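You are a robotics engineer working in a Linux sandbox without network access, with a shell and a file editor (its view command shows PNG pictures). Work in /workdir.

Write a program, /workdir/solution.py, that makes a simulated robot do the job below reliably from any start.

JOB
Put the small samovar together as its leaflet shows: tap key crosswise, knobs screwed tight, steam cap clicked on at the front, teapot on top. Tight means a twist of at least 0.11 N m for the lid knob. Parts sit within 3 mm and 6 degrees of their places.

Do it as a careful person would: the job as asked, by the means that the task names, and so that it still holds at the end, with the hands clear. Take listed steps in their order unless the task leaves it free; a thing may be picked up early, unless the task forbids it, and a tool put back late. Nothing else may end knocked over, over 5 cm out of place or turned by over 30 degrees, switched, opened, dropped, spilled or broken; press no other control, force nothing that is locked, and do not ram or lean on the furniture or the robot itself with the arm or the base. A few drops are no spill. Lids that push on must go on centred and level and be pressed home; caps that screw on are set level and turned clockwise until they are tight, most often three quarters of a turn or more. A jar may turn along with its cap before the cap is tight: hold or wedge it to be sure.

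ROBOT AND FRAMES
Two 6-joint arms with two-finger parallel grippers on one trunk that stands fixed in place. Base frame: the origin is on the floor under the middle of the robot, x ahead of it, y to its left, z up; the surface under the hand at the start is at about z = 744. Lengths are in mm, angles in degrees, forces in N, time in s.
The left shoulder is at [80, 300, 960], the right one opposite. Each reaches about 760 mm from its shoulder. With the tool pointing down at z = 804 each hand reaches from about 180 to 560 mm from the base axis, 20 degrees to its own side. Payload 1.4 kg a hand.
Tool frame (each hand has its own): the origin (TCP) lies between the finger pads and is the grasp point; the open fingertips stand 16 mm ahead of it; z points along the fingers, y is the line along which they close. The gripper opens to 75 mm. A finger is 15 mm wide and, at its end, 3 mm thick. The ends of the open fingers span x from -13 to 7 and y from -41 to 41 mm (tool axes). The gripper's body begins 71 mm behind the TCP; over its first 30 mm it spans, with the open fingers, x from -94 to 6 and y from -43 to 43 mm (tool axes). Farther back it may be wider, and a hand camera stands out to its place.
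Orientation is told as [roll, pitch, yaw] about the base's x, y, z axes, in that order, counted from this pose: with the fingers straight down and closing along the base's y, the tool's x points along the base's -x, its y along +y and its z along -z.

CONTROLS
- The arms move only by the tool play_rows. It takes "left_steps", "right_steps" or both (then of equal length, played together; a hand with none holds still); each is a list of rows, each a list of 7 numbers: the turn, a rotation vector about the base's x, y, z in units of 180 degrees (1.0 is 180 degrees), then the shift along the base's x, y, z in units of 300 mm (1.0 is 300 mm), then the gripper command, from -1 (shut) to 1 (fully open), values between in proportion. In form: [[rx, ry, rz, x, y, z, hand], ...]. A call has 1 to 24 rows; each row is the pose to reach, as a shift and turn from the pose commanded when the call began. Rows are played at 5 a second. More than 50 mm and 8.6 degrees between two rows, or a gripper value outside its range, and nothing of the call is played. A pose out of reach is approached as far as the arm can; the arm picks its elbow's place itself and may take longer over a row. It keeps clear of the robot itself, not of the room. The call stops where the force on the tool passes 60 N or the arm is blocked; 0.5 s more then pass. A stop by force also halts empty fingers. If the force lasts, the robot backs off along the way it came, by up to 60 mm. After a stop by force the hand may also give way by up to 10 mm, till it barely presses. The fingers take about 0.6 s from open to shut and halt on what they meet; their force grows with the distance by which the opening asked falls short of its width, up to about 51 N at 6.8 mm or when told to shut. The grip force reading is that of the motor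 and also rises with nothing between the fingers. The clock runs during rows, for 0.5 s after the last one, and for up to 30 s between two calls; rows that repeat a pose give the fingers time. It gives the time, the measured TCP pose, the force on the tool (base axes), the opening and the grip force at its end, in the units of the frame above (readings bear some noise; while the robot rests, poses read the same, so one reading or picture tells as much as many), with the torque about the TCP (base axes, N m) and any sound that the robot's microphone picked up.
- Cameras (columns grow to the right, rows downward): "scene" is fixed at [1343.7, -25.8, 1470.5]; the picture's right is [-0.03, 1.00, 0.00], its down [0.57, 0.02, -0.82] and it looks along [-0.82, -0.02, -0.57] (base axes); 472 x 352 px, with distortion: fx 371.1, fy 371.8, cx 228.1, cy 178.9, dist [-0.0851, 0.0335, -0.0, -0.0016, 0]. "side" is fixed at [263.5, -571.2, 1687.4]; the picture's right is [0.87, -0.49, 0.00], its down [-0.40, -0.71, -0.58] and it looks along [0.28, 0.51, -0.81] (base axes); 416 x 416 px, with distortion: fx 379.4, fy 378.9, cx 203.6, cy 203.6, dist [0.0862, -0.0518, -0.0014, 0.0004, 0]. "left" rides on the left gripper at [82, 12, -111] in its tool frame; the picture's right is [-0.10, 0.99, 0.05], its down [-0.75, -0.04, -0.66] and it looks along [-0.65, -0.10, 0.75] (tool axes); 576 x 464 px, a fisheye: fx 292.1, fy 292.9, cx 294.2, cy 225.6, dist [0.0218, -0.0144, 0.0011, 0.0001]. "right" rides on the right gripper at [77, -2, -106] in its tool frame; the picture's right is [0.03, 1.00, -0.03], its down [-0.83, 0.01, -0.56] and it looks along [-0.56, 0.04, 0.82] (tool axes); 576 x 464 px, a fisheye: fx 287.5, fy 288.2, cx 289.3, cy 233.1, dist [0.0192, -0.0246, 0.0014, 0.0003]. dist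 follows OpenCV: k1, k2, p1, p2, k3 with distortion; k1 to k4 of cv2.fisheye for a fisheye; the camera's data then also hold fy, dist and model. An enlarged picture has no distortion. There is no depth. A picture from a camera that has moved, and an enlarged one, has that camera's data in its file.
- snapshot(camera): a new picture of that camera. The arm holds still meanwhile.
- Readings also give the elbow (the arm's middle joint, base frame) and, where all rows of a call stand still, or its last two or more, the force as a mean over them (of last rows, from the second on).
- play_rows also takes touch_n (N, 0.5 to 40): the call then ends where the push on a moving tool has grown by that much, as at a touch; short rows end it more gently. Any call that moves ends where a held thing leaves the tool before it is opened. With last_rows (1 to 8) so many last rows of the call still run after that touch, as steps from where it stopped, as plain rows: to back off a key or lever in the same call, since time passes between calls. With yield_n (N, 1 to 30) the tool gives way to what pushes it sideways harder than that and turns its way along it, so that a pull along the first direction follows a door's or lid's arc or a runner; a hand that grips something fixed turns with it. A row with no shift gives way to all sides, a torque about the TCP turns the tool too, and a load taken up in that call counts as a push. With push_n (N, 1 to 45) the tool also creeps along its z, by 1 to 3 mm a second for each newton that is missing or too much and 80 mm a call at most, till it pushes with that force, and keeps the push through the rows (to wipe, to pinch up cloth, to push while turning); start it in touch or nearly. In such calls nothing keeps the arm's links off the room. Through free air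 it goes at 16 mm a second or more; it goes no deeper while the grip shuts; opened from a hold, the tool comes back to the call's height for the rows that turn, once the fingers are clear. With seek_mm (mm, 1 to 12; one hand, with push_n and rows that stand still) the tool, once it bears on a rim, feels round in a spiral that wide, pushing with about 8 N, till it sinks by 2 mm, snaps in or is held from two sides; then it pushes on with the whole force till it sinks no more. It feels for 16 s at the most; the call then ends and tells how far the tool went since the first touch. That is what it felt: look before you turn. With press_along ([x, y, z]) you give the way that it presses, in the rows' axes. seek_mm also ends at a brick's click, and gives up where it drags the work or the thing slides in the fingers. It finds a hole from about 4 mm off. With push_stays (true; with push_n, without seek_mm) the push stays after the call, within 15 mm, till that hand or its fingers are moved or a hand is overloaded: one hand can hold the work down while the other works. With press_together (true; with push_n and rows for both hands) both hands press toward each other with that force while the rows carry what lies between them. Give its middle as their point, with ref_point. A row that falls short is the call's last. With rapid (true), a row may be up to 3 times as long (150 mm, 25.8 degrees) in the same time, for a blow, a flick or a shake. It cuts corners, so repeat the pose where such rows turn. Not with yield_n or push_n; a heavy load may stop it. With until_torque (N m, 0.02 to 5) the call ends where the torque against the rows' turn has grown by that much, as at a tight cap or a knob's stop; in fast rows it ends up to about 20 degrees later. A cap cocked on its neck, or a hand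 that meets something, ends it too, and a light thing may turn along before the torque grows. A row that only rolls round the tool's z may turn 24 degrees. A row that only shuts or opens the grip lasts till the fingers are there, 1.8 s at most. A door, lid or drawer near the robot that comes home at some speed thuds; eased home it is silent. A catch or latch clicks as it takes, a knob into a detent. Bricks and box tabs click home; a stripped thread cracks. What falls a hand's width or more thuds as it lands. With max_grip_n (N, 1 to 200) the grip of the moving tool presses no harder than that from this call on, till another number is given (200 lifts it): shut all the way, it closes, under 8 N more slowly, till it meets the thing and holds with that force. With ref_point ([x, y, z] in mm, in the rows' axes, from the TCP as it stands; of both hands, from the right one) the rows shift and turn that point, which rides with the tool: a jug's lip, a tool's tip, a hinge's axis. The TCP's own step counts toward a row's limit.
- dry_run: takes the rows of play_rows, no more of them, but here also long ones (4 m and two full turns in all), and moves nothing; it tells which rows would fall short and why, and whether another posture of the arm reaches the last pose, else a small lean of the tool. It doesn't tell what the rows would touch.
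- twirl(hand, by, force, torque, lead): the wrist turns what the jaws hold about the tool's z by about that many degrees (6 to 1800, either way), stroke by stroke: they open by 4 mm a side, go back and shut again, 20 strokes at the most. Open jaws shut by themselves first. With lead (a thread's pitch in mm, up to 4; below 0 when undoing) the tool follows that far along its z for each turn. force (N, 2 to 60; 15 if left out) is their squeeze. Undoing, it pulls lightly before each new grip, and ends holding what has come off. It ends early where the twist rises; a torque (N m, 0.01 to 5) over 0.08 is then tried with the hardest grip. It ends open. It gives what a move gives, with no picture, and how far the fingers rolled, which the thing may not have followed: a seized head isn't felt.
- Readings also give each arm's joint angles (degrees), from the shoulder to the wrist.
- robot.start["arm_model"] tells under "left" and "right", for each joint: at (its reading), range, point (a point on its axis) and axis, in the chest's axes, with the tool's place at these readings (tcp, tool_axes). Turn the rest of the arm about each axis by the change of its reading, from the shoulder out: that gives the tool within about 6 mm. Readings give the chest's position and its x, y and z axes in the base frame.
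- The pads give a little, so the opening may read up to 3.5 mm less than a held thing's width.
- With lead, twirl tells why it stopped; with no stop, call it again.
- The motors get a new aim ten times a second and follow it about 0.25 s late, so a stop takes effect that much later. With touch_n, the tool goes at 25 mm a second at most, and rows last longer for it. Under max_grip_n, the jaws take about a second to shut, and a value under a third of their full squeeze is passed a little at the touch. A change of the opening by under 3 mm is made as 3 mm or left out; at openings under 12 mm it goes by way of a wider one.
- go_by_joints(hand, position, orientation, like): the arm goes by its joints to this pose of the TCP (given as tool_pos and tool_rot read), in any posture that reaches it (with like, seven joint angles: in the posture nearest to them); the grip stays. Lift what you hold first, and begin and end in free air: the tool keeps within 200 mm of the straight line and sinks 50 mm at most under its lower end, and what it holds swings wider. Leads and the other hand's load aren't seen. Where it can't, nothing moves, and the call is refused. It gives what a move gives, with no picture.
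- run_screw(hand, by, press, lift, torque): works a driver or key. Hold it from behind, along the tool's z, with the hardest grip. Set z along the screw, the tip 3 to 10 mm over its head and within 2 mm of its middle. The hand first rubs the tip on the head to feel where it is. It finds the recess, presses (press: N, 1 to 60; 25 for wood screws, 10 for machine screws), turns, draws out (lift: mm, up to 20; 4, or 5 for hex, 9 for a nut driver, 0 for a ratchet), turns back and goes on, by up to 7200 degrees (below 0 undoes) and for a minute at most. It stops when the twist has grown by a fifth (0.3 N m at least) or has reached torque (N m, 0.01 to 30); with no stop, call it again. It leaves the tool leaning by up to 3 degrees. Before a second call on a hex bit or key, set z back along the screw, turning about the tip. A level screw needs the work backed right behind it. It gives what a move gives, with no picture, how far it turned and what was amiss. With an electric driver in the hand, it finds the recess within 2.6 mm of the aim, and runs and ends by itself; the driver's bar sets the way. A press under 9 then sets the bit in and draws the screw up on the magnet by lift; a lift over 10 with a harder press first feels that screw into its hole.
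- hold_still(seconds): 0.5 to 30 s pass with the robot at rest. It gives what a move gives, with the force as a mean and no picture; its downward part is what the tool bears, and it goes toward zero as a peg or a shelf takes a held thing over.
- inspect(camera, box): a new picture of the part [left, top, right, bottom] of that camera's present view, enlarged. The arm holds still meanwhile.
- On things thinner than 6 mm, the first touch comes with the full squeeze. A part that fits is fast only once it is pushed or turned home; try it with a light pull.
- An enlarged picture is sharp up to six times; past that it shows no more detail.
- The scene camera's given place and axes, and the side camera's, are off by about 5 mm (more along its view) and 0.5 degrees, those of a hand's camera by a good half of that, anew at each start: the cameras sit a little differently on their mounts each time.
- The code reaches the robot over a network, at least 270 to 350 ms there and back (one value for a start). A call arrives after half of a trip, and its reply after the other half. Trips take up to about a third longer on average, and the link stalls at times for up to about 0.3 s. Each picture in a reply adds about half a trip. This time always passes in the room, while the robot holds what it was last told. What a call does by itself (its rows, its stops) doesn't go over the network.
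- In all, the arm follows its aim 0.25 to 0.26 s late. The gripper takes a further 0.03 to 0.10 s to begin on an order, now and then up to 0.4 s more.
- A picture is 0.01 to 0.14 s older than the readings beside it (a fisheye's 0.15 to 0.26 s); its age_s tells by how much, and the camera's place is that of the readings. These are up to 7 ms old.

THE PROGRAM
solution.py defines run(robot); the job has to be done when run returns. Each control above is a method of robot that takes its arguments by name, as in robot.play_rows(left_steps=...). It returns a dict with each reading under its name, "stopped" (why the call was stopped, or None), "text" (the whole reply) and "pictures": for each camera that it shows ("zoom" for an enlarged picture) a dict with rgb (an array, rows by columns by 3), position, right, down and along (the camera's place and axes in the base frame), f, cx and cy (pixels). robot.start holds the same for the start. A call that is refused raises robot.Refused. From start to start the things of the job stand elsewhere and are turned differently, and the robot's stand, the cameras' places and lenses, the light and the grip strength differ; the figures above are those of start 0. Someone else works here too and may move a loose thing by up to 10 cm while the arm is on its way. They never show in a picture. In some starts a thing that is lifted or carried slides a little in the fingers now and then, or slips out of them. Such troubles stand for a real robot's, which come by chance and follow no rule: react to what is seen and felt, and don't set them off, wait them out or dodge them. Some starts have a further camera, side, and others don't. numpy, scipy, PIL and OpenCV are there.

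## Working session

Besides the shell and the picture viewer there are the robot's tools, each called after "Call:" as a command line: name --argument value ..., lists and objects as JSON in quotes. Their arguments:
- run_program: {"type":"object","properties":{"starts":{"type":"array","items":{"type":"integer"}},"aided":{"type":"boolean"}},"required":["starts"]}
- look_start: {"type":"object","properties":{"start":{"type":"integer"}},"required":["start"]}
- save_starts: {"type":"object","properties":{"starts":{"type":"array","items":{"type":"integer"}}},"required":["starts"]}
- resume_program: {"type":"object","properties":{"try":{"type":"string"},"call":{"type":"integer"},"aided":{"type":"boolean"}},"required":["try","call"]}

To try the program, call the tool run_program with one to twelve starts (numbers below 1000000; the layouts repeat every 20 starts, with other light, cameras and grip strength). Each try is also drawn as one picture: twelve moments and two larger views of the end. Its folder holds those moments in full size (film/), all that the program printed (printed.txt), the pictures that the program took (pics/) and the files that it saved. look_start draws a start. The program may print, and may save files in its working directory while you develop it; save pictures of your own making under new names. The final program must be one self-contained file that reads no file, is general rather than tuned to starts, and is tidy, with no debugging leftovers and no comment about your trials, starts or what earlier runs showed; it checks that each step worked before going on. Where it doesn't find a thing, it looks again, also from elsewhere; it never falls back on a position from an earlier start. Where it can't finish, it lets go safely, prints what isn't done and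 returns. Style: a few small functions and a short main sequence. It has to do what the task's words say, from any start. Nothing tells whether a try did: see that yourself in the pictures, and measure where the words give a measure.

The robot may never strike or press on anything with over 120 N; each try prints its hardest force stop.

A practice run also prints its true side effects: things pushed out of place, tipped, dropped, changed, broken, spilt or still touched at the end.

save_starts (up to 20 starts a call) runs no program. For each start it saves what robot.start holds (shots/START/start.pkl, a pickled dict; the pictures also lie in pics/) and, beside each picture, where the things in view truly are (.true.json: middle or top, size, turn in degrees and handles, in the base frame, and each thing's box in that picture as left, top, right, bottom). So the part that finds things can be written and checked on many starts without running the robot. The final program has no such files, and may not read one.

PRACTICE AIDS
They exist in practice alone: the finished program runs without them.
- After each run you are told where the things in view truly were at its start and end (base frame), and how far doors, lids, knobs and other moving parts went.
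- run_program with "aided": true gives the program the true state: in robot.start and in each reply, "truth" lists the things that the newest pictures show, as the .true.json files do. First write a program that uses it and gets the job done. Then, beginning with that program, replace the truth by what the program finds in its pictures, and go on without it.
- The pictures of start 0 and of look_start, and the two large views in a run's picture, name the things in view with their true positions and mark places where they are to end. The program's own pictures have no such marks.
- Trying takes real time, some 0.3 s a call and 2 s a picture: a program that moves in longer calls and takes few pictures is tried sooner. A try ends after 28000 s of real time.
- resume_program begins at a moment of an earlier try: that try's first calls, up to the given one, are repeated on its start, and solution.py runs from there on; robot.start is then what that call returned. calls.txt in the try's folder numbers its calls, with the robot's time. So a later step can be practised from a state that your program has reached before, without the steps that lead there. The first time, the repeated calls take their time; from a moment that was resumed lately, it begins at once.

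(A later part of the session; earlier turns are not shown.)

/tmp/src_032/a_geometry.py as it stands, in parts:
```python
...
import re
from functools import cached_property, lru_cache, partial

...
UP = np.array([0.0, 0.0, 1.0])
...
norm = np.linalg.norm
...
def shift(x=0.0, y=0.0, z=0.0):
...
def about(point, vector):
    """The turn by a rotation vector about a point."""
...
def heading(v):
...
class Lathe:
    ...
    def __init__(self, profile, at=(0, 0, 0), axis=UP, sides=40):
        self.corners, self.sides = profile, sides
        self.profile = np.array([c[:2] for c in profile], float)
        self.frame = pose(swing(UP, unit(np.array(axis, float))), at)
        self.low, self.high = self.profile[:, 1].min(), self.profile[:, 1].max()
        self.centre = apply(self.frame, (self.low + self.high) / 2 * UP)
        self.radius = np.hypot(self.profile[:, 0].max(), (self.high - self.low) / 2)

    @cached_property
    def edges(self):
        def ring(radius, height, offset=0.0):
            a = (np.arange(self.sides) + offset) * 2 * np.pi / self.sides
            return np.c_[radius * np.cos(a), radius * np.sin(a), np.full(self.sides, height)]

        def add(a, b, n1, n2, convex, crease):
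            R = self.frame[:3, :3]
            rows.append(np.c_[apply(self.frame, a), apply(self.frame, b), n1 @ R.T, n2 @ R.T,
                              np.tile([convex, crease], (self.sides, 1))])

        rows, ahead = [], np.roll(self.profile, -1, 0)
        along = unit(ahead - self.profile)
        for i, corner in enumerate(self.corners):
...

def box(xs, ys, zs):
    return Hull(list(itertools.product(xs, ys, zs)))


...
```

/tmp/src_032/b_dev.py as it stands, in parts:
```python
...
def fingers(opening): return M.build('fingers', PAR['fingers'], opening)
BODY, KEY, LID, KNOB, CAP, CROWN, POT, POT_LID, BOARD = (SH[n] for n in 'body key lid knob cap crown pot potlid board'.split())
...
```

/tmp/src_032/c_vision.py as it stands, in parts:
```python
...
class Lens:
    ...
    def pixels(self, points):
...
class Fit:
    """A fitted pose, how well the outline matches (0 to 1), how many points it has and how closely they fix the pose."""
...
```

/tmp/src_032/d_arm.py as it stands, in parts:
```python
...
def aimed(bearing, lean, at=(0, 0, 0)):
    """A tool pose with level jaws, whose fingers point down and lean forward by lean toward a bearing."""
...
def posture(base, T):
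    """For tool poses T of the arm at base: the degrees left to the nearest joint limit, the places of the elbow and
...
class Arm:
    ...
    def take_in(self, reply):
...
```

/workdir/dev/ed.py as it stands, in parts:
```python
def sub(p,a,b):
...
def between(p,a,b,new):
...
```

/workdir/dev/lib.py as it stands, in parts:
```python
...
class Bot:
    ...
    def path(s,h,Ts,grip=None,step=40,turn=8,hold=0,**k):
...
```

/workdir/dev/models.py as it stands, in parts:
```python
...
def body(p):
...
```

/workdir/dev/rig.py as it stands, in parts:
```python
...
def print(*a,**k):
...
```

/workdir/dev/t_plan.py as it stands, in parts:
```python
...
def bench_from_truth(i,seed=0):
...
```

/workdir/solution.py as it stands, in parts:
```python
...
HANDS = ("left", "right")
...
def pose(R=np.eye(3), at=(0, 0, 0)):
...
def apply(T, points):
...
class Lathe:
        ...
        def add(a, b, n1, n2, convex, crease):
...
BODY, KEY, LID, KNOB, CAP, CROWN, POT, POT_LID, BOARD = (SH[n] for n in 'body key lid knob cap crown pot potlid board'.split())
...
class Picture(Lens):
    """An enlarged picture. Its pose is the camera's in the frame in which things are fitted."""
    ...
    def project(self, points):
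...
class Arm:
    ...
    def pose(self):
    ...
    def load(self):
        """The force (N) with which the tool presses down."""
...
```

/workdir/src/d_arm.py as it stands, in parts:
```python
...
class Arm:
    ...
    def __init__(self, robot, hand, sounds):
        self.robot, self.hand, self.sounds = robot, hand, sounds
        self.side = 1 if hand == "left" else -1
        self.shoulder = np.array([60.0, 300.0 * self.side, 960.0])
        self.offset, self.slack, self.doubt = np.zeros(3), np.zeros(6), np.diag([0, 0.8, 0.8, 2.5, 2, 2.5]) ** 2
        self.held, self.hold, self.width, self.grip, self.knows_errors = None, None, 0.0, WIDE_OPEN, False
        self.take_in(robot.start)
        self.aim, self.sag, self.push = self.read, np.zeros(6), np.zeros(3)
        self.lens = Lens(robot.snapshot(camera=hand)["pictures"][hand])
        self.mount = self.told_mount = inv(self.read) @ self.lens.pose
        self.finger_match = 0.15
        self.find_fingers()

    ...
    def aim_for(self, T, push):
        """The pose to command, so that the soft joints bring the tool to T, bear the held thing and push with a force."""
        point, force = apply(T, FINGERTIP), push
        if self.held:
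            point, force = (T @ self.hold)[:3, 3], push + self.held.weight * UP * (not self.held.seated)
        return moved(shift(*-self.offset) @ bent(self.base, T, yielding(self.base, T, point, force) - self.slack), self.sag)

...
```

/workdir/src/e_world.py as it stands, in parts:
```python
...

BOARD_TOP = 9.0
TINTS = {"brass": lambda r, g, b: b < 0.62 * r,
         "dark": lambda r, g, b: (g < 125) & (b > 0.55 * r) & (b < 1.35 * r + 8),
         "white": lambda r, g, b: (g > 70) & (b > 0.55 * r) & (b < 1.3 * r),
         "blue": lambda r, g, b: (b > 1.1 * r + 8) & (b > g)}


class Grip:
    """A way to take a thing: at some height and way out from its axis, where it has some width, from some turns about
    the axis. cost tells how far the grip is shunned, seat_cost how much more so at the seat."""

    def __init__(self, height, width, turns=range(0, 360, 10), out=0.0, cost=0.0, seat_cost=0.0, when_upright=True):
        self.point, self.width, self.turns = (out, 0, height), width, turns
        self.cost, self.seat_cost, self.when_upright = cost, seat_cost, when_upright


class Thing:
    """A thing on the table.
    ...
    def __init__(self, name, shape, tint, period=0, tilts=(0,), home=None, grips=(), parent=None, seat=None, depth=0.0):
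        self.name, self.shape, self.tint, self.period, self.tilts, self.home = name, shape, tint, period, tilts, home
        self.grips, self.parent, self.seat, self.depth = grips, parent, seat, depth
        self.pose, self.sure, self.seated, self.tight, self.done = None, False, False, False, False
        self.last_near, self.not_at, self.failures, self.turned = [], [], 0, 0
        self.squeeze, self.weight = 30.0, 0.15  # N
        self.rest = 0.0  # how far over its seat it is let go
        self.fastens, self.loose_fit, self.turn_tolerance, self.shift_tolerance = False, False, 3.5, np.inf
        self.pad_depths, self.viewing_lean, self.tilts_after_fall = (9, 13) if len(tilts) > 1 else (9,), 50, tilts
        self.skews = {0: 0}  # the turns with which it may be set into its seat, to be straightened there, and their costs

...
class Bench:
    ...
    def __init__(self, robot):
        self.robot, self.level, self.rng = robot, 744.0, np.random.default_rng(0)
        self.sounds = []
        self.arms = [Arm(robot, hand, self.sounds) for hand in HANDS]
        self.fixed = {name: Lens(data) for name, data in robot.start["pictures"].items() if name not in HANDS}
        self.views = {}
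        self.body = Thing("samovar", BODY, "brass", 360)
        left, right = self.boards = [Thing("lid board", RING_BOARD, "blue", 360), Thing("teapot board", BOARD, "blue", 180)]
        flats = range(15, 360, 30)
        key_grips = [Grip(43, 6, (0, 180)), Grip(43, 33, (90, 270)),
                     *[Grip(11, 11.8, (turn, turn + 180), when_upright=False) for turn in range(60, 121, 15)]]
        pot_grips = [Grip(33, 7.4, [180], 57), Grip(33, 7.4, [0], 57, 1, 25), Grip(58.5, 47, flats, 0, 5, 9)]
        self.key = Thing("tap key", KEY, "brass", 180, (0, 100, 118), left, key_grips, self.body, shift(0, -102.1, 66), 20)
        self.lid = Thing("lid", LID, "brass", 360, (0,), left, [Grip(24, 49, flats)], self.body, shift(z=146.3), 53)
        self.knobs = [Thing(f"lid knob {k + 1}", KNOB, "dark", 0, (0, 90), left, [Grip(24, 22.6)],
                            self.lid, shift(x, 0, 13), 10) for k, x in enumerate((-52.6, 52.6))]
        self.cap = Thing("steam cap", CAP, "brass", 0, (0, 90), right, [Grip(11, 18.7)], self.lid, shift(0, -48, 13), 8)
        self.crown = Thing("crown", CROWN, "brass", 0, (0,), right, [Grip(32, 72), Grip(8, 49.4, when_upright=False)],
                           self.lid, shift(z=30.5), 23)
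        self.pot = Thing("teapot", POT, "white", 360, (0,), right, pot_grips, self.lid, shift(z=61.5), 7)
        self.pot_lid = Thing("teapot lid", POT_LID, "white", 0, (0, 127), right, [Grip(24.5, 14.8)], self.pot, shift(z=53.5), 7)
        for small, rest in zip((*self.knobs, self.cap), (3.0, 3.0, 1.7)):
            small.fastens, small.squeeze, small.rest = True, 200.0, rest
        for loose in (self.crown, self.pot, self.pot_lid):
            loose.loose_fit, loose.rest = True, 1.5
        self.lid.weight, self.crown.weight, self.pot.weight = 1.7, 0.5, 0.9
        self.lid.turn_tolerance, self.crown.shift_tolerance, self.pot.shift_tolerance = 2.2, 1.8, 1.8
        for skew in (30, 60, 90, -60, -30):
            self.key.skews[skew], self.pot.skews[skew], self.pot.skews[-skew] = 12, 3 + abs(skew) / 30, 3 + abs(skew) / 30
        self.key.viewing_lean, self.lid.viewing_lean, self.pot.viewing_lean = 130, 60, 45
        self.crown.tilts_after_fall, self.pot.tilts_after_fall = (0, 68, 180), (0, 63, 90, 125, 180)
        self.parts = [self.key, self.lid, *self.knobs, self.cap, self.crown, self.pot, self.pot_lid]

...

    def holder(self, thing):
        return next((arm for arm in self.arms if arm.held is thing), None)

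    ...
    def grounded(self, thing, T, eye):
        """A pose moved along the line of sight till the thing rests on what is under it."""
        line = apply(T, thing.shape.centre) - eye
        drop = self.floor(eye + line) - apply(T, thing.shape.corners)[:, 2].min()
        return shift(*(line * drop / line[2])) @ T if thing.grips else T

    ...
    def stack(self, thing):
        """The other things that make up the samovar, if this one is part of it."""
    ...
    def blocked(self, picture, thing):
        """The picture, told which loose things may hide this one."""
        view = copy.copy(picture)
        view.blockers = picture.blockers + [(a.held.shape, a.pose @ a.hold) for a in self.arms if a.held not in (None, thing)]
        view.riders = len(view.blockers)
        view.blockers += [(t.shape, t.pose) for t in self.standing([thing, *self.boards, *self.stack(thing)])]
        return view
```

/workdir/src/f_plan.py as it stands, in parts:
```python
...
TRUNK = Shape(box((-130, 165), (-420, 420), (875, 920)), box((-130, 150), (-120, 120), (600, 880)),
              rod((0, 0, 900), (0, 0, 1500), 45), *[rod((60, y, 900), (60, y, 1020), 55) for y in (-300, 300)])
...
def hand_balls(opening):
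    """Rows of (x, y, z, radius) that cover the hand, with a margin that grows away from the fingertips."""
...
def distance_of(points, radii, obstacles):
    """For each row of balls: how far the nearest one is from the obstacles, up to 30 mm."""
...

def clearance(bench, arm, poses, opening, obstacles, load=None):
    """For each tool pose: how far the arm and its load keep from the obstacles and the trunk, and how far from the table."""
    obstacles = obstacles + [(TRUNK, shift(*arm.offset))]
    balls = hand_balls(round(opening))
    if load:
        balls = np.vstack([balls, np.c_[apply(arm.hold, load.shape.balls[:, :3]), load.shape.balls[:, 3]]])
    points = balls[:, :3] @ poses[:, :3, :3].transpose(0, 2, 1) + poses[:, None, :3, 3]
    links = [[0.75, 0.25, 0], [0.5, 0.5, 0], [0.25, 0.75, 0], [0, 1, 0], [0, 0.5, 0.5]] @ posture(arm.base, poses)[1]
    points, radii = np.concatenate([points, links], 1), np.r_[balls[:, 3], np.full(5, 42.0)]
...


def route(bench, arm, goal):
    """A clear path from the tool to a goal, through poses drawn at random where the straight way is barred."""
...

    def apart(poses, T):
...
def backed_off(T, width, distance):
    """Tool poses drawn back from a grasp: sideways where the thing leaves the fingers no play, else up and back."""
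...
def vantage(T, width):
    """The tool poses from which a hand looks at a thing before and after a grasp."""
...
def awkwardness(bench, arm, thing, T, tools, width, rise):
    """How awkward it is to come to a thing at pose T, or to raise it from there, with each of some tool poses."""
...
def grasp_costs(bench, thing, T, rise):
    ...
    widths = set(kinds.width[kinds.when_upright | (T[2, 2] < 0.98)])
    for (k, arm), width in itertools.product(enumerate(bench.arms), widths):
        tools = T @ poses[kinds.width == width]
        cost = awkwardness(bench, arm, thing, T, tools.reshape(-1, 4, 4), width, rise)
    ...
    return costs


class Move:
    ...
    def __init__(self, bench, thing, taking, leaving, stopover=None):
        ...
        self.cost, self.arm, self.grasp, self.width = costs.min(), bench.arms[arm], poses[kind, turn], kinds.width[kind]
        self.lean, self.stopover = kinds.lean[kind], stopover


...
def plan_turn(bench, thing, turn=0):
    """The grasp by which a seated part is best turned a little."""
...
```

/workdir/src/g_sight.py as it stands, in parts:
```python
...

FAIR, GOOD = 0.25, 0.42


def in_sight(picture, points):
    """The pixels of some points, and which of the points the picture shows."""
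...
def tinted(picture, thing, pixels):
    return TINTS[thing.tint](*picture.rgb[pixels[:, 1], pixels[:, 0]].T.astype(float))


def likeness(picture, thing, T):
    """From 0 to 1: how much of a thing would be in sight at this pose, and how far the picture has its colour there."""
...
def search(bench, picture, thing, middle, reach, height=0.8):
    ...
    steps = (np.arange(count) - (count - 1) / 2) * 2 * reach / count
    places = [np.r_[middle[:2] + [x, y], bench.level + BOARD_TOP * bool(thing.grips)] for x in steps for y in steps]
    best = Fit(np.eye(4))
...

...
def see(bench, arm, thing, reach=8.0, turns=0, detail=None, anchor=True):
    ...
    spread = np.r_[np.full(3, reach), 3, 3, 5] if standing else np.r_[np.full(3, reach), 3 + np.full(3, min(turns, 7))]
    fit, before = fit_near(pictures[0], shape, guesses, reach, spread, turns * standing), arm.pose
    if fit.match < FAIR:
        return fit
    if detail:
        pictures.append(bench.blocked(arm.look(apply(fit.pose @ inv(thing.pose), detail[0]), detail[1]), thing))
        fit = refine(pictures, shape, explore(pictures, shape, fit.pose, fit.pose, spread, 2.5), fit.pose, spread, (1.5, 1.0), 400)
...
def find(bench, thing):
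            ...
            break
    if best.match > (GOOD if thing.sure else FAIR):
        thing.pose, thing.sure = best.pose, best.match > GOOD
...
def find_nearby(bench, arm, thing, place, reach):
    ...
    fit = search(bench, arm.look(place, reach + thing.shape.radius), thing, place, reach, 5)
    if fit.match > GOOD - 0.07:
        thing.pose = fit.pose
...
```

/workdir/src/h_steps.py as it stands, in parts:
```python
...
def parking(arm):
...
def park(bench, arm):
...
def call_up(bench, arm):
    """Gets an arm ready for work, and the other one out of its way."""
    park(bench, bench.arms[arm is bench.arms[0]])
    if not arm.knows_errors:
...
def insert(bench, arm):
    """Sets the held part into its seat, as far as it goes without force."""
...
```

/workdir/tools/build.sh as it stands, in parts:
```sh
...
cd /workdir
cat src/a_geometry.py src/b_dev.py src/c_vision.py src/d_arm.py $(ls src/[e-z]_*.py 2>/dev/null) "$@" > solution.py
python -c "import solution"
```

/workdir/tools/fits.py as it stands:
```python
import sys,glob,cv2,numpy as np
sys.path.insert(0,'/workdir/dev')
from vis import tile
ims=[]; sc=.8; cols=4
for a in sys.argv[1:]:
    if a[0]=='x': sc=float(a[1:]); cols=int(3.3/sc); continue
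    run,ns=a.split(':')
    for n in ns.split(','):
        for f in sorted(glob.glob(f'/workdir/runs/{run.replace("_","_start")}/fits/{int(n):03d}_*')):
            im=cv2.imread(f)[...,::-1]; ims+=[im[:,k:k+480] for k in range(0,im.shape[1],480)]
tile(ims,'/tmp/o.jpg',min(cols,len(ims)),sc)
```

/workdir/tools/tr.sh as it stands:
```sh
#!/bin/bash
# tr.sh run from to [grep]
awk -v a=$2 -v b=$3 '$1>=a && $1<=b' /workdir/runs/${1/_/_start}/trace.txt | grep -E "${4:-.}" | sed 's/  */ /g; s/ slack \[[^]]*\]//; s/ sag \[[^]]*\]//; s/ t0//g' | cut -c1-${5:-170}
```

```bash
cd /workdir && tools/tr.sh 033_61 0 470 '(find|see|nearby|plan|PRINT).*knob' 120 | awk '$1<240 || $1>360' | head -50; tools/tr.sh 033_61 211 230 'samovar|board'
```

```text
 17 find lid knob 1 0.39 err[177.6 149.9 -18.1] yaw0 tilt87/90
 17 find lid knob 2 0.24 err[6.0 -1.8 -3.4] yaw0 tilt0/90
200 plan lid knob 1 left lean 55 w 22.6 cost 2.2 
204 see l lid knob 1 0.27/519 off [10.9 -1.3 -13.7] err[177.6 148.9 -18.1] yaw0 tilt87/90
207 see l lid knob 1 0.29/546 off [8.9 -1.7 -8.0] err[177.6 148.9 -18.1] yaw0 tilt86/90
211 PRINT lid knob 1: the fingers have missed it
224 find lid knob 1 0.46 err[-5.7 1.3 -10.5] yaw0 tilt92/90
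225 find lid knob 2 0.36 err[203.2 -184.7 -18.6] yaw0 tilt89/90
225 plan lid knob 1 left lean 65 w 22.6 cost 5.9 
227 see l lid knob 1 0.69/547 off [4.0 4.4 -12.4] err[-5.7 1.3 -10.5] yaw0 tilt92/90
230 see l lid knob 1 0.68/572 off [4.0 5.3 -12.3] err[-5.7 1.3 -10.5] yaw0 tilt92/90
374 see r lid knob 1 0.72/560 off [4.7 -4.3 -11.7] err[-7.9 -0.1 -10.1] yaw0 tilt0/0
374 plan lid knob 2 left lean -100 w 22.6 cost 22.5 stopover
377 see l lid knob 2 0.11/588 off [3.8 4.9 -15.4] err[83.2 106.3 -175.6] yaw0 tilt89/0
378 nearby lid knob 2 False False
379 nearby lid knob 2 True err[74.1 78.6 -172.7] yaw0 tilt86/0
379 plan lid knob 2 left lean -130 w 22.6 cost inf 
379 PRINT lid knob 2: no grasp is in reach
394 find lid knob 2 0.52 err[83.6 108.0 -175.6] yaw0 tilt89/0
394 plan lid knob 2 left lean -100 w 22.6 cost 23.2 stopover
396 see l lid knob 2 0.14/577 off [3.8 4.9 -15.4] err[83.6 108.0 -175.6] yaw0 tilt89/0
397 nearby lid knob 2 False False
398 nearby lid knob 2 False False
398 PRINT lid knob 2: it is not where it was
414 find lid knob 2 0.40 err[177.4 149.1 -18.9] yaw0 tilt87/90
414 plan lid knob 2 left lean 50 w 22.6 cost 3.2 
416 see l lid knob 2 0.38/577 off [9.4 0.8 -32.3] err[177.4 149.1 -18.9] yaw0 tilt89/90
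416 plan lid knob 2 left lean 60 w 22.6 cost 7.1 
419 see l lid knob 2 0.38/576 off [9.4 0.8 -36.4] err[163.0 138.2 -18.9] yaw0 tilt92/90
419 plan lid knob 2 left lean -65 w 22.6 cost 8.5 
422 see l lid knob 2 0.10/564 off [9.4 0.8 -36.4] err[163.0 138.2 -18.9] yaw0 tilt92/90
423 nearby lid knob 2 False False
424 nearby lid knob 2 False False
424 PRINT lid knob 2: it is not where it was
440 find lid knob 2 0.34 err[303.1 186.7 -20.7] yaw0 tilt92/90
440 plan lid knob 2 left lean 70 w 22.6 cost 10.4 
442 see l lid knob 2 0.25/459 off [9.4 0.8 -15.5] err[289.5 213.0 -20.7] yaw0 tilt97/90
442 plan lid knob 2 left lean 60 w 22.6 cost 7.1 
445 see l lid knob 2 0.24/546 off [9.4 0.8 -15.5] err[289.5 213.0 -20.7] yaw0 tilt97/90
446 nearby lid knob 2 False False
447 nearby lid knob 2 False False
447 PRINT lid knob 2: it is not where it was
464 find lid knob 2 0.40 err[177.6 148.8 -19.2] yaw0 tilt88/90
464 PRINT lid knob 2: enough
464 PRINT Not done: lid knob 2, steam cap, crown, teapot, teapot lid
218 samovar err[-5.9 1.5 -5.2] yaw0 tilt0/0 level 728.6
220 lid board 
222 teapot board 
```

```bash
cd /workdir && cat tools/matches.py; cat dev/t_find.py; ls dev tools; cat dev/replay.py
```

```text
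import re,glob,sys,numpy as np,collections
S=collections.defaultdict(list)
for f in sorted(sum((glob.glob('/workdir/runs/%s*/trace.txt'%r) for r in sys.argv[1:]),[])):
    seated=set()
    for l in open(f):
        m=re.search('checkpoint (.*) seated',l)
        if m: seated.add(m[1])
        m=re.match(r'\s*\d+\s+(see .|find) (.*?) ([\d.]+)[/ ].*err\[(.*?)\].*tilt(\d+)/(\d+)',l)
        if m and m[2] not in seated and m[2]!='samovar':
            e=np.array(m[4].split(),float); ok=np.linalg.norm(e[:2])<32
            S[m[1][:4],re.sub(r' \d','',m[2]),'ghost' if not ok else 'true' if abs(int(m[5])-int(m[6]))<25 else 'tilt'].append(float(m[3]))
for k in sorted(S):
    v=sorted(S[k]); print(*k,len(v),'low',v[:5],'med',v[len(v)//2],'high',v[-3:])
import os; os.environ['OPENBLAS_NUM_THREADS']='1'
import sys; sys.path.insert(0,'/workdir/dev'); sys.path.insert(0,'/workdir')
import solution as S, numpy as np, time, glob, pickle
from proxy import read_log
from truth import truth
class Fake:
    def __init__(s,i): s.start=pickle.load(open(f'/workdir/shots/{i}/start.pkl','rb'))
    def snapshot(s,camera): return s.start
TN={'samovar':'small samovar','lid board':'samovar lid board','lid':'small samovar lid','crown':'samovar crown','teapot':'spotted teapot','teapot lid':'spotted teapot lid','lid knob 1':'lid knob','lid knob 2':'lid knob'}
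def err(T,thing,pose,off):
    L=T.get(TN.get(thing.name,thing.name))
    if not L: return None
    c=S.apply(pose,thing.shape.centre)-off; t=min(L,key=lambda t:S.norm(t['centre']-c))
    return c-t['centre'], S.wrap(S.heading(pose[:,0])-t['yaw'],thing.period) if thing.period and t['tilt']<5 else 0, S.angle_between(pose[:3,2],S.UP)-t['tilt']
if __name__=='__main__':
  for f in sorted(glob.glob('/workdir/runs/010_*/log.pks'))[int(sys.argv[1])::2]:
    i=int(f.split('start')[1].split('/')[0]); L=read_log(f); T=truth(i)
    for cam in sys.argv[2:]:
        b=S.Bench(Fake(i)); P={e['name']:S.Picture(e['pic']) for e in L if e['cam']==cam and 'pic' in e}; o=f'{i} {cam} '; off=np.zeros(3); t0=time.time()
        for th in [b.body,*b.boards,b.lid,b.pot,b.crown,b.pot_lid,*b.knobs,b.key,b.cap]:
            n=TN.get((th.home or th).name,(th.home or th).name)
            if n not in P or n not in T: continue
            mid=np.r_[T[n][0]['centre'][:2],b.level]
            fit=S.search(b,P[n],th,mid,170 if th.grips else 40); e=err(T,th,fit.pose,off)
            if e is None: continue
            if th is b.body: off=e[0]; b.level=fit.pose[2,3]; e=(0*off,*e[1:])
            bad=S.norm(e[0])>9 or abs(e[1])>5 or abs(e[2])>12
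            o+=f"{th.name[-5:].replace(' ','')}:{fit.match:.2f}"+(f"!({S.norm(e[0]):.0f},{e[1]:.0f},{e[2]:.0f})" if bad else '')+' '
            if bad:
                from models import draw
                pic=b.blocked(P[n],th); im=draw(pic,[(th.shape,fit.pose)],size=708); S.cv2.putText(im,f'{i} {th.name} {fit.match:.2f} {e[0].round()}',(4,20),0,.7,(255,0,0),2)
                S.cv2.imwrite(f'/tmp/bad/{i}_{cam}_{th.name.replace(" ","")}.png',im[...,::-1])
            if fit.match>.2: th.pose=fit.pose
        print(o,'%.0fs'%(time.time()-t0),flush=True)
dev:
__pycache__
bias2.py
bundle.py
cal2.py
cal3.py
calib.py
core.py
cp.py
ed.py
geo.py
lib.py
mkcp.py
models.py
params.json
params_029.json
params_030.json
proxy.py
r1.py
r2.py
r3.py
replay.py
rig.py
t_find.py
t_key.py
t_key1.py
t_lying.py
t_plan.py
t_pot.py
t_slack.py
t_stiff.py
t_survey.py
t_trunk.py
truth.py
vis.py

tools:
bias.py
build.sh
centring.py
fits.py
knobs.py
matches.py
mon.sh
mont.py
moved.py
offs.py
ramp.py
raw.py
slides.py
steps.py
texts.py
tight.py
tight2.py
tr.sh
track.py
wound.py
import os; os.environ['OPENBLAS_NUM_THREADS']='1'
import sys,glob,time; sys.path[:0]=['/workdir/dev','/workdir']
os.makedirs('/tmp/rp',exist_ok=True); os.chdir('/tmp/rp')
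import solution as S
from solution import *
from vis import tile
S.save_fit=lambda *a:None; S.log=lambda *a:None
def entries(path):
    with open(path,'rb') as f:
        while 1:
            try: yield pickle.load(f)
            except (EOFError,pickle.UnpicklingError): return
def dec(p): return {**p,'rgb':cv2.imdecode(p['rgb'],1)}
class Fake:
    n=0; truth=None
    def note(s,e): pass
    def snapshot(s,camera): return {'pictures':{camera:dec(s.snaps[camera])}}
    def inspect(s,**k): s.last=s.queue.pop(0) if s.queue else s.last; return {'pictures':{'zoom':dec(s.last)}}
Arm.find_fingers=lambda s:None
def cases(runs,pick=lambda c:True):
    for f in sorted(sum((glob.glob(f'/workdir/runs/{r.replace("_","_start")}{"" if "_" in r else "*"}/log.pks') for r in runs),[])):
        R=Fake(); R.snaps={}; pics=[]; b=None
        for e in entries(f):
            R.truth=e.get('truth') or R.truth
            if e['call']=='snapshot': R.snaps[e['cam']]=e['pic']; R.start={**e['st'],'pictures':{}}
            if e['call']=='inspect': pics=pics[-5:]+[e]
            if e['call']=='case':
                k=HANDS.index(e['hand']); e['thing']=e['args'][0] if e['fn']!='see_held' else e['before']['arms'][k]['held']
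                e['id']=f.split('/')[3].replace('start','')+':%d'%e['after']['n']; e['seated']=e['before']['things'][e['thing']]['seated']
                if not pick(e): continue
                RIG.robot=R; b=b or Bench(R); N=restore(b,e['before']); R.queue=[p['pic'] for p in pics if p['n']>e['before']['n']]
                t=time.process_time()
                e['fit']=getattr(S,e['fn'])(b,b.arms[k],*[N[a] if isinstance(a,str) else a for a in e['args']],**e['kw'])
                e['time']=time.process_time()-t; e['last']=RIG.last; e['b']=b; e['arm']=b.arms[k]; e['obj']=N[e['thing']]; e['truth']=R.truth
                yield e
def overlay(e,k=0,size=500):
    pics,shape,T=e['last']; im=M.draw(pics[k],[(shape,T)],size=size); cv2.putText(im,'%s %.2f'%(e['id'],e['fit'].match),(4,16),0,.55,(255,255,0),2); return im
if __name__=='__main__':
    G={}
    for e in cases(sys.argv[1].split(','),eval('lambda c:'+(sys.argv[2] if len(sys.argv)>2 else 'True'))):
        G.setdefault((e['fn'],e['thing'].rstrip('12 '),e['seated']),[]).append((e['match'],e['fit'].match,e['time'],e['id']))
    for k,v in sorted(G.items()):
        a=np.array([x[:3] for x in v]); print(*k,len(v),'old %.3f new %.3f t %.1f'%tuple(a.mean(0)),'worst',*['%s %.2f'%(x[3],x[1]) for x in sorted(v,key=lambda x:x[1])[:3]])
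```

```bash
cd /workdir && cat tools/raw.py | head -20; python tools/fits.py 033_61:204,416,396,442; cp /tmp/o.jpg /tmp/a.jpg; python tools/raw.py s500 033_61:15,16,17; python - <<'E'
import cv2,numpy as np
a,b=cv2.imread('/tmp/a.jpg'),cv2.imread('/tmp/o.jpg'); w=1400
f=lambda x:cv2.resize(x,(w,int(x.shape[0]*w/x.shape[1])),interpolation=cv2.INTER_AREA)
cv2.imwrite('/tmp/o.jpg',np.vstack([f(a),f(b)]))
E
cat dev/t_survey.py
```

```text
import sys,cv2,pickle,numpy as np
sys.path.insert(0,'/workdir/dev')
from vis import tile
ims=[]; size=600; crop=1.; cols=3
for a in sys.argv[1:]:
    if a[0]=='s': size=int(a[1:]); cols=max(1,1600//size); continue
    if a[0]=='c': crop=float(a[1:]); continue
    run,ns=a.split(':'); ns=[int(n) for n in ns.split(',')]
    f=open(f'/workdir/runs/{run.replace("_","_start")}/log.pks','rb')
    while 1:
        try: e=pickle.load(f)
        except EOFError: break
        if 'pic' in e and e['n'] in ns:
            im=cv2.imdecode(e['pic']['rgb'],1); h,w=im.shape[:2]; r=int(min(h,w)*crop/2)
            im=im[h//2-r:h//2+r,w//2-r:w//2+r]
            if e['cam'] in('left','right'): im=im[::-1,::-1]
            ims.append(cv2.resize(im,(size,size),interpolation=cv2.INTER_CUBIC))
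tile(ims,'/tmp/o.jpg',min(cols,len(ims)),1)


from proxy import Proxy
def run(robot):
    robot=Proxy(robot); tr={t['name']:t for t in robot.truth}
    arms=[Arm(robot,h) for h in HANDS]
    for a in arms:
        robot.tag='fingers'; a.look(apply(a.pose,[0,0,0]),55)
        A=a.pose; up=aimed(heading(A[:3,3]-a.base),25,[*A[:2,3],1060])
        park=aimed(65*a.side,25,[230,300*a.side+a.side*330,1060])
        path=glide([A,up,aimed(30*a.side,25,[370,480*a.side,1060]),park],a.base); print(posture(a.base,path)[0].min().round(),a.follow(path,45),gap(a.pose,park).round(1))
    for c in ('scene','side'):
        robot.tag='all'; lens=Lens(robot.snapshot(camera=c)['pictures'][c]); tr.update({t['name']:t for t in robot.truth})
        for n,r in (('small samovar',140),('samovar lid board',200),('teapot board',200)):
            robot.tag=n
            if n in tr: enlarge(robot,c,lens,apply(inv(lens.pose),tr[n]['centre']),r)
```

View /tmp/o.jpg

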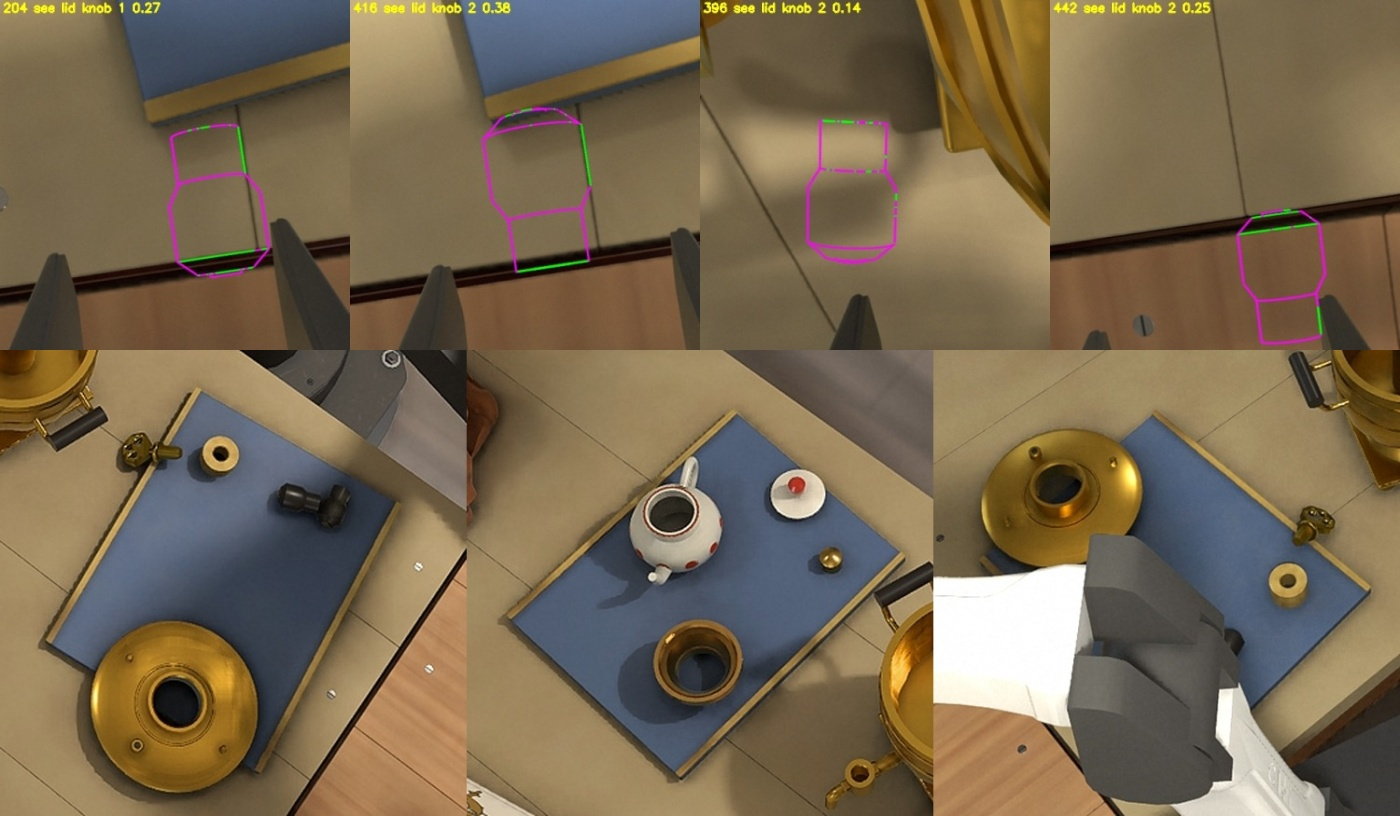

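```bash
cd /workdir && cat > dev/t_dark.py <<'E'
import os; os.environ['OPENBLAS_NUM_THREADS']='1'
import sys,glob,pickle; sys.path[:0]=['/workdir/dev','/workdir']
from solution import *
def entries(path):
    with open(path,'rb') as f:
        while 1:
            try: yield pickle.load(f)
            except (EOFError,pickle.UnpicklingError): return
def dec(p): return {**p,'rgb':cv2.imdecode(p['rgb'],1)}
def stats(p,T):
    px=np.round(p.project(apply(T,KNOB.skin))).astype(int)
    if (px<0).any() or (px>=p.size).any(): return
    c=p.rgb[px[:,1],px[:,0]].astype(float)
    return np.r_[np.percentile(c.max(1),[50,70]),np.median(p.rgb.max(2)),np.percentile(c[:,2]/(c[:,0]+1),[15,85])]
R={}
for f in sorted(glob.glob('/workdir/runs/03[0-3]*/log.pks')+glob.glob('/workdir/runs/02[6-9]*/log.pks')):
    far=[]; last=None; done=set(); name=f.split('/')[3]
    for e in entries(f):
        if e['call']=='inspect':
            last=e
            if e['cam'] not in HANDS and e['n']<25: far.append(e)
        if e['call']=='see' and 'knob' in e['thing'] and e['thing'] not in done and e['match']>.45:
            done.add(e['thing']); p=Picture(dec(last['pic'])); s=stats(p,p.pose@e['rel'])
            if s is not None: R.setdefault('near',[]).append((name,s))
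            for q in far[-4:]:
                s=stats(Picture(dec(q['pic'])),e['pose'])
                if s is not None: R.setdefault(q['cam'],[]).append((name,s))
        if len(done)==2: break
np.set_printoptions(precision=2,suppress=True,linewidth=200)
for k,v in R.items():
    a=np.array([s for _,s in v]); print(k,len(a))
    P=[0,10,25,50,75,90,100]
    print(' abs70',np.percentile(a[:,1],P),'\n rel50',np.percentile(a[:,0]/a[:,2],P),'\n rel70',np.percentile(a[:,1]/a[:,2],P),'\n b/r lo',np.percentile(a[:,3],P),'\n b/r hi',np.percentile(a[:,4],P))
E
time python dev/t_dark.py
```

```text
near 61
 abs70 [ 32.6  40.3  48.3  58.   67.3  74.9 105. ] 
 rel50 [0.22 0.24 0.29 0.33 0.39 0.44 0.61] 
 rel70 [0.29 0.34 0.37 0.41 0.52 0.58 0.75] 
 b/r lo [0.51 0.56 0.67 0.74 0.81 0.87 1.11] 
 b/r hi [0.79 0.94 1.03 1.26 1.44 1.56 2.94]
scene 61
 abs70 [ 47.6  52.   60.3  68.6  84.  114.3 152. ] 
 rel50 [0.26 0.27 0.3  0.33 0.4  0.46 0.71] 
 rel70 [0.3  0.32 0.36 0.42 0.52 0.66 0.9 ] 
 b/r lo [0.37 0.42 0.47 0.64 0.79 0.85 0.97] 
 b/r hi [0.82 0.94 1.02 1.19 1.3  1.38 1.7 ]
side 56
 abs70 [ 37.    49.65  58.    79.45 120.7  136.   194.2 ] 
 rel50 [0.18 0.29 0.34 0.4  0.68 1.02 1.25] 
 rel70 [0.24 0.37 0.42 0.57 0.83 1.2  1.65] 
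 b/r lo [0.23 0.55 0.6  0.75 0.88 0.94 1.28] 
 b/r hi [0.8  0.9  1.07 1.25 1.45 1.59 1.67]
real	0m3.044s
user	0m2.406s
sys	0m0.206s
```

```bash
cd /workdir && cp -r src /tmp/src_033 && cat > /tmp/e.py <<'E'
import sys; sys.path.insert(0,'/workdir/dev')
from ed import sub,between
A,C,D,W,P,G,H=('src/'+n for n in('a_geometry.py','c_vision.py','d_arm.py','e_world.py','f_plan.py','g_sight.py','h_steps.py'))
sub(A,"from functools import cached_property, lru_cache, partial","from functools import cached_property, lru_cache, partial, reduce")
sub(A,'''def box(xs, ys, zs):''','''class Balls:
    """The room that some balls take up."""

    def __init__(self, points, radii):
        self.points, self.radii = points.reshape(-1, 3), np.resize(radii, points.size // 3)
        self.centre = (self.points.min(0) + self.points.max(0)) / 2
        self.radius = (norm(self.points - self.centre, axis=1) + self.radii).max()

    def distance(self, points, reach):
        return reduce(np.minimum, (norm(points - point, axis=1) - r for point, r in zip(self.points, self.radii)), reach)


def box(xs, ys, zs):''')
sub(C,'''    @cached_property
    def tones(self):''','''    @cached_property
    def brightness(self):
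        return np.median(self.rgb.max(2)) + 1

    @cached_property
    def tones(self):''')
sub(D,"push + self.held.weight * UP * (not self.held.seated)","push + self.held.weight * UP")
sub(D,'''        self.take_in(robot.start)
''','''        self.claim = []  # the tool poses that are kept free for this arm while it waits for the other one
        self.take_in(robot.start)
''')
between(W,'TINTS = {','\n\n\nclass Grip','''TINTS = {"brass": lambda r, g, b: b < 0.62 * r,
         "dark": lambda r, g, b: np.clip((0.8 - np.maximum(r, b)) / 0.35, 0, 1) * (b > 0.5 * r) * (b < 1.35 * r + 0.06),
         "white": lambda r, g, b: (g > 0.45) & (b > 0.55 * r) & (b < 1.3 * r),
         "blue": lambda r, g, b: (b > 1.1 * r + 0.05) & (b > g)}''')
sub(W,'''        self.body = Thing("samovar", BODY, "brass", 360)
''','''        handles = [Grip(136, width, turns, out) for width, turns in ((14.2, (90, 270)), (49.8, (0, 180))) for out in (-98.2, 98.2)]
        self.body = Thing("samovar", BODY, "brass", 360, grips=handles)
''')
sub(W,'''        self.rest = 0.0  # how''','''        self.fair = FAIR  # the least match by which a hand's camera knows it on the table
        self.disturbs = []  # the parts that are checked again once this one is in place
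        self.rest = 0.0  # how''')
sub(W,"BOARD_TOP = 9.0\n","BOARD_TOP = 9.0\nFAIR, GOOD = 0.25, 0.42  # matches of an outline\n")
sub(G,"FAIR, GOOD = 0.25, 0.42\n\n\n","")
sub(W,"small.fastens, small.squeeze, small.rest = True, 200.0, rest","small.fastens, small.squeeze, small.rest, small.fair = True, 200.0, rest, 0.33")
sub(W,'''        self.parts = [self.key,''','''        self.knobs[1].disturbs, self.cap.disturbs, self.pot_lid.disturbs = [self.lid], [self.lid], [self.pot, self.key]
        self.parts = [self.key,''')
sub(W,'''    def holder(self, thing):''','''    def other(self, arm):
        return self.arms[arm is self.arms[0]]

    def remoteness(self, T):
        """How far a pose is from the nearer shoulder."""
        return min(norm((T[:3, 3] - arm.shoulder)[:2]) for arm in self.arms)

    def holder(self, thing):''')
sub(W,"@ T if thing.grips else T","@ T if thing.parent else T")
sub(W,'''*self.stack(thing)])]
        return view''','''*self.stack(thing)])]
        view.blockers += [(fingers(round(arm.opening)), arm.pose) for arm in self.arms if arm.claim]
        return view''')
sub(G,"bool(thing.grips)","bool(thing.parent)")
sub(G,"(*picture.rgb[pixels[:, 1], pixels[:, 0]].T.astype(float))","(*picture.rgb[pixels[:, 1], pixels[:, 0]].T / picture.brightness)")
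sub(G,"GOOD if thing.sure else FAIR","GOOD if thing.sure or thing.not_at else FAIR")
sub(G,"fit.match > GOOD - 0.07","fit.match > thing.fair + 0.1")
sub(G,'''turns * standing), arm.pose
    if fit.match < FAIR:
        return fit
''','''turns * standing), arm.pose
    loose = thing.parent and not thing.seated
    if fit.match < (thing.fair if loose else FAIR) or loose and fit.match < GOOD and likeness(pictures[0], thing, fit.pose) < 0.3:
        return Fit(fit.pose)
''')
between(P,'def clearance(','def route(','''def arm_balls(arm, poses, opening, load=None):
    """For each tool pose the middles of the balls that cover an arm and its load, and the balls' radii."""
    balls = hand_balls(round(opening))
    if load:
        balls = np.vstack([balls, np.c_[apply(arm.hold, load.shape.balls[:, :3]), load.shape.balls[:, 3]]])
    hand = balls[:, :3] @ poses[:, :3, :3].transpose(0, 2, 1) + poses[:, None, :3, 3]
    _, places, axes = posture(arm.base, poses)
    links = [[0.75, 0.25, 0], [0.5, 0.5, 0], [0.25, 0.75, 0], [0, 1, 0], [0, 0.5, 0.5]] @ places
    motor = places[:, 2:] - [[35], [66]] * axes[:, 1:2]
    return np.concatenate([hand, links, motor], 1), np.r_[balls[:, 3], np.full(7, 42.0)]


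def clearance(bench, arm, poses, opening, obstacles, load=None):
    """For each tool pose: how far an arm and its load keep from the obstacles and the robot, and how far from the table."""
    other = bench.other(arm)
    points, radii = arm_balls(other, np.array([other.pose, *other.claim]), other.opening)
    obstacles = obstacles + [(TRUNK, shift(*arm.offset)), (Balls(points, radii + 10), np.eye(4))]
    points, radii = arm_balls(arm, poses, opening, load)
    return np.c_[distance_of(points, radii, obstacles), (points[..., 2] - radii).min(1) - bench.level]


''')
sub(P,'''    for (k, arm), width in itertools.product(enumerate(bench.arms), widths):
''','''    for (k, arm), width in itertools.product([(k, arm) for k, arm in enumerate(bench.arms) if not arm.claim], widths):
''')
sub(P,"self.lean, self.stopover = kinds.lean[kind], stopover","self.lean, self.stopover, self.sweep = kinds.lean[kind], stopover, 0")
sub(H,"park(bench, bench.arms[arm is bench.arms[0]])","if not bench.other(arm).claim:\n        park(bench, bench.other(arm))")
E
python /tmp/e.py && tools/build.sh && cat > dev/t_hold.py <<'E'
from t_plan import *
def put(a,T,o): a.read=T; a.opening=o
for i in range(int(sys.argv[1]),20,2):
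    b=bench_from_truth(i); t0=time.time(); o=''
    for th in b.parts[:5]:
        th.pose=th.goal; th.seated=True; th.turned=1060
        if not th.fastens: continue
        for a in b.arms: put(a,S.parking(a),37); a.claim=[]
        planner=S.plan_press if th is b.cap else S.plan_strokes
        m=planner(b,th); tool=th.pose@m.grasp; w=m.arm
        w.claim=[S.about(th.centre,-a*S.UP)@T for a,T in((0,S.vantage(tool,m.width)),(0,tool),(m.sweep/2,tool),(m.sweep,tool))]
        hs=[S.plan_turn(b,t) for t in(b.lid,b.body)]
        o+=f" | {w.hand[0]}{m.lean}s{m.sweep}/{m.cost:.0f}"
        w.claim=[]
        for h,t in zip(hs,(b.lid,b.body)):
            o+=f" {t.name[0].upper()}{h.lean}/{h.cost:.0f}"
            if h.cost<50:
                put(h.arm,t.pose@h.grasp,h.width); h.arm.claim=[h.arm.pose]; o+='>%.0f'%planner(b,th).cost
    print(i,b.body.pose[:2,3].round(),'y%.0f'%S.heading(b.body.pose[:,0]),o,'%.0fs'%(time.time()-t0),flush=True)
E
cd dev && (python t_hold.py 0 > /tmp/h0 & python t_hold.py 1 > /tmp/h1; wait; cat /tmp/h0 /tmp/h1)
```

```text
0 [558. -17.] y-101  | l40s60/25 L75/6>25 S40/1>25 | r35s60/17 L65/12>18 S45/0>17 | r30s0/8 L-130/inf S90/3>8 4s
2 [ 569. -185.] y-94  | r30s40/21 L-130/inf S80/3>21 | r25s40/14 L-130/inf S55/1>14 | r20s0/4 L-130/inf S80/3>4 3s
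4 [ 443. -237.] y-101  | r15s60/7 L-130/inf S75/2>7 | r15s90/5 L-130/inf S60/1>5 | r15s0/2 L-130/inf S60/1>2 6s
6 [405.  -7.] y-76  | l20s90/6 L75/5>7 S40/0>6 | r20s90/7 L-130/inf S25/0>7 | r15s0/3 L-130/inf S45/0>3 7s
8 [ 490. -138.] y-79  | r20s60/10 L-130/inf S75/2>10 | r20s60/8 L-130/inf S35/0>8 | r15s0/3 L-130/inf S40/0>3 5s
10 [522.  19.] y-108  | l30s40/17 L70/4>17 S25/0>17 | r30s60/13 L65/11>15 S45/0>13 | l20s0/5 L-130/inf S40/0>5 5s
12 [ 497. -224.] y-90  | r20s60/10 L-130/inf S75/2>10 | r20s60/8 L-130/inf S60/1>8 | r15s0/2 L-130/inf S60/1>2 4s
14 [419. -89.] y-98  | r20s60/10 L-130/inf S75/2>10 | r15s90/6 L-130/inf S30/0>6 | r15s0/3 L-130/inf S40/0>3 6s
16 [457. -72.] y-128  | r30s90/21 L-130/inf S90/7>21 | r20s90/6 L-130/inf S45/0>6 | r20s0/4 L-130/inf S90/4>4 4s
18 [422. -80.] y-113  | l25s40/14 L75/4>14 S25/0>14 | r20s90/6 L-130/inf S45/0>6 | r20s0/4 L-130/inf S-130/inf 5s
1 [448.  32.] y84  | r20s60/9 L80/6>9 S35/0>9 | l20s60/8 L-130/inf S25/0>8 | l25s0/10 L90/10>10 S40/0>10 5s
3 [491. 107.] y-90  | l20s60/8 L75/5>9 S40/0>8 | l25s60/14 L-130/inf S70/5>14 | l15s0/3 L-130/inf S45/1>3 5s
5 [ 541. -190.] y-110  | r30s40/20 L-130/inf S90/73 | r20s60/8 L-130/inf S55/1>8 | r20s0/4 L-130/inf S90/5>4 3s
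7 [398. -33.] y-79  | l20s60/7 L80/6>7 S35/0>7 | r20s90/7 L-130/inf S25/0>7 | r15s0/3 L-130/inf S40/0>3 7s
9 [360. -86.] y90  | r15s90/5 L80/6>5 S25/0>5 | l20s60/7 L-130/inf S25/0>7 | r10s0/4 L-130/inf S45/0>4 7s
11 [ 529. -153.] y-106  | r30s40/20 L-130/inf S90/73 | r20s60/9 L-130/inf S45/0>9 | r20s0/4 L-130/inf S90/5>4 3s
13 [433.  91.] y-97  | l15s60/7 L80/5>7 S25/0>7 | l20s60/10 L-130/inf S70/4>11 | l15s0/2 L-130/inf S40/0>2 6s
15 [466.  33.] y-85  | l20s60/8 L75/5>9 S40/0>8 | r25s60/12 L-50/12>15 S25/0>12 | l20s0/4 L-130/inf S40/1>4 6s
17 [446. -28.] y-63  | l20s60/8 L75/7>8 S30/0>8 | r20s60/10 L65/115 S25/0>10 | r15s0/3 L-130/inf S50/0>3 6s
19 [ 562. -150.] y-77  | r30s40/19 L-130/inf S70/1>19 | r30s60/17 L-130/inf S50/1>17 | r20s0/4 L-130/inf S50/1>4 3s
```

```bash
cd /workdir/dev && cat > /tmp/t.py <<'E'
import sys; sys.path.insert(0,'/workdir/dev')
from t_plan import *
np.set_printoptions(precision=0,suppress=True,linewidth=200)
for i in (5,18):
    b=bench_from_truth(i)
    for th in b.parts[:3]: th.pose=th.goal; th.seated=True
    for a in b.arms: a.read=S.parking(a)
    a=b.arms[0]; T=b.body.pose
    for lean in (40,60,70,80,90,100):
        tool=T@S.aimed(90,lean,(-98.2,0,136))@S.shift(1.5,0,-9)
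        st=np.array([tool,S.backed_off(tool,14,22),S.vantage(tool,14)])
        print(i,lean,S.posture(a.base,st)[0],S.clearance(b,a,st,28,[(S.BODY,T)]).T.ravel(),S.clearance(b,a,st,28,b.obstacles([b.body]))[:,0],S.awkwardness(b,a,b.body,T,tool[None],14.2,0))
E
python /tmp/t.py
```

```text
5 40 [-5. -5. -5.] [  6.  10.  30. 126. 147. 193.] [ 5. 10. 21.] [inf]
5 60 [24. 25. 26.] [  6.  10.  30.  96. 115. 158.] [ 7. 10. 25.] [0.]
5 70 [30. 32. 33.] [  6.  10.  30.  69.  87. 129.] [ 8. 11. 27.] [0.]
5 80 [34. 36. 38.] [  6.  10.  30.  44.  61. 101.] [ 8. 11. 30.] [0.]
5 90 [26. 26. 28.] [ 6.  9. 30. 21. 37. 75.] [ 9. 11. 30.] [0.]
5 100 [10.  8.  8.] [ 6.  8. 30.  1. 15. 51.] [10. 11. 30.] [inf]
18 40 [38. 38. 36.] [  6.  10.  30. 126. 147. 193.] [ 5. 10. 21.] [0.]
18 60 [50. 50. 50.] [  6.  10.  30.  96. 115. 158.] [ 7. 10. 25.] [0.]
18 70 [43. 41. 40.] [  6.  10.  30.  69.  87. 129.] [ 8. 11. 27.] [0.]
18 80 [22. 25. 31.] [  6.  10.  30.  44.  61. 101.] [ 8. 11. 30.] [0.]
18 90 [-0.  1.  9.] [ 6.  9. 16. 21. 37. 75.] [ 9. 11. 16.] [inf]
18 100 [-20. -21. -17.] [ 6.  8. -2.  1. 15. 51.] [-6.  3. -2.] [inf]
```

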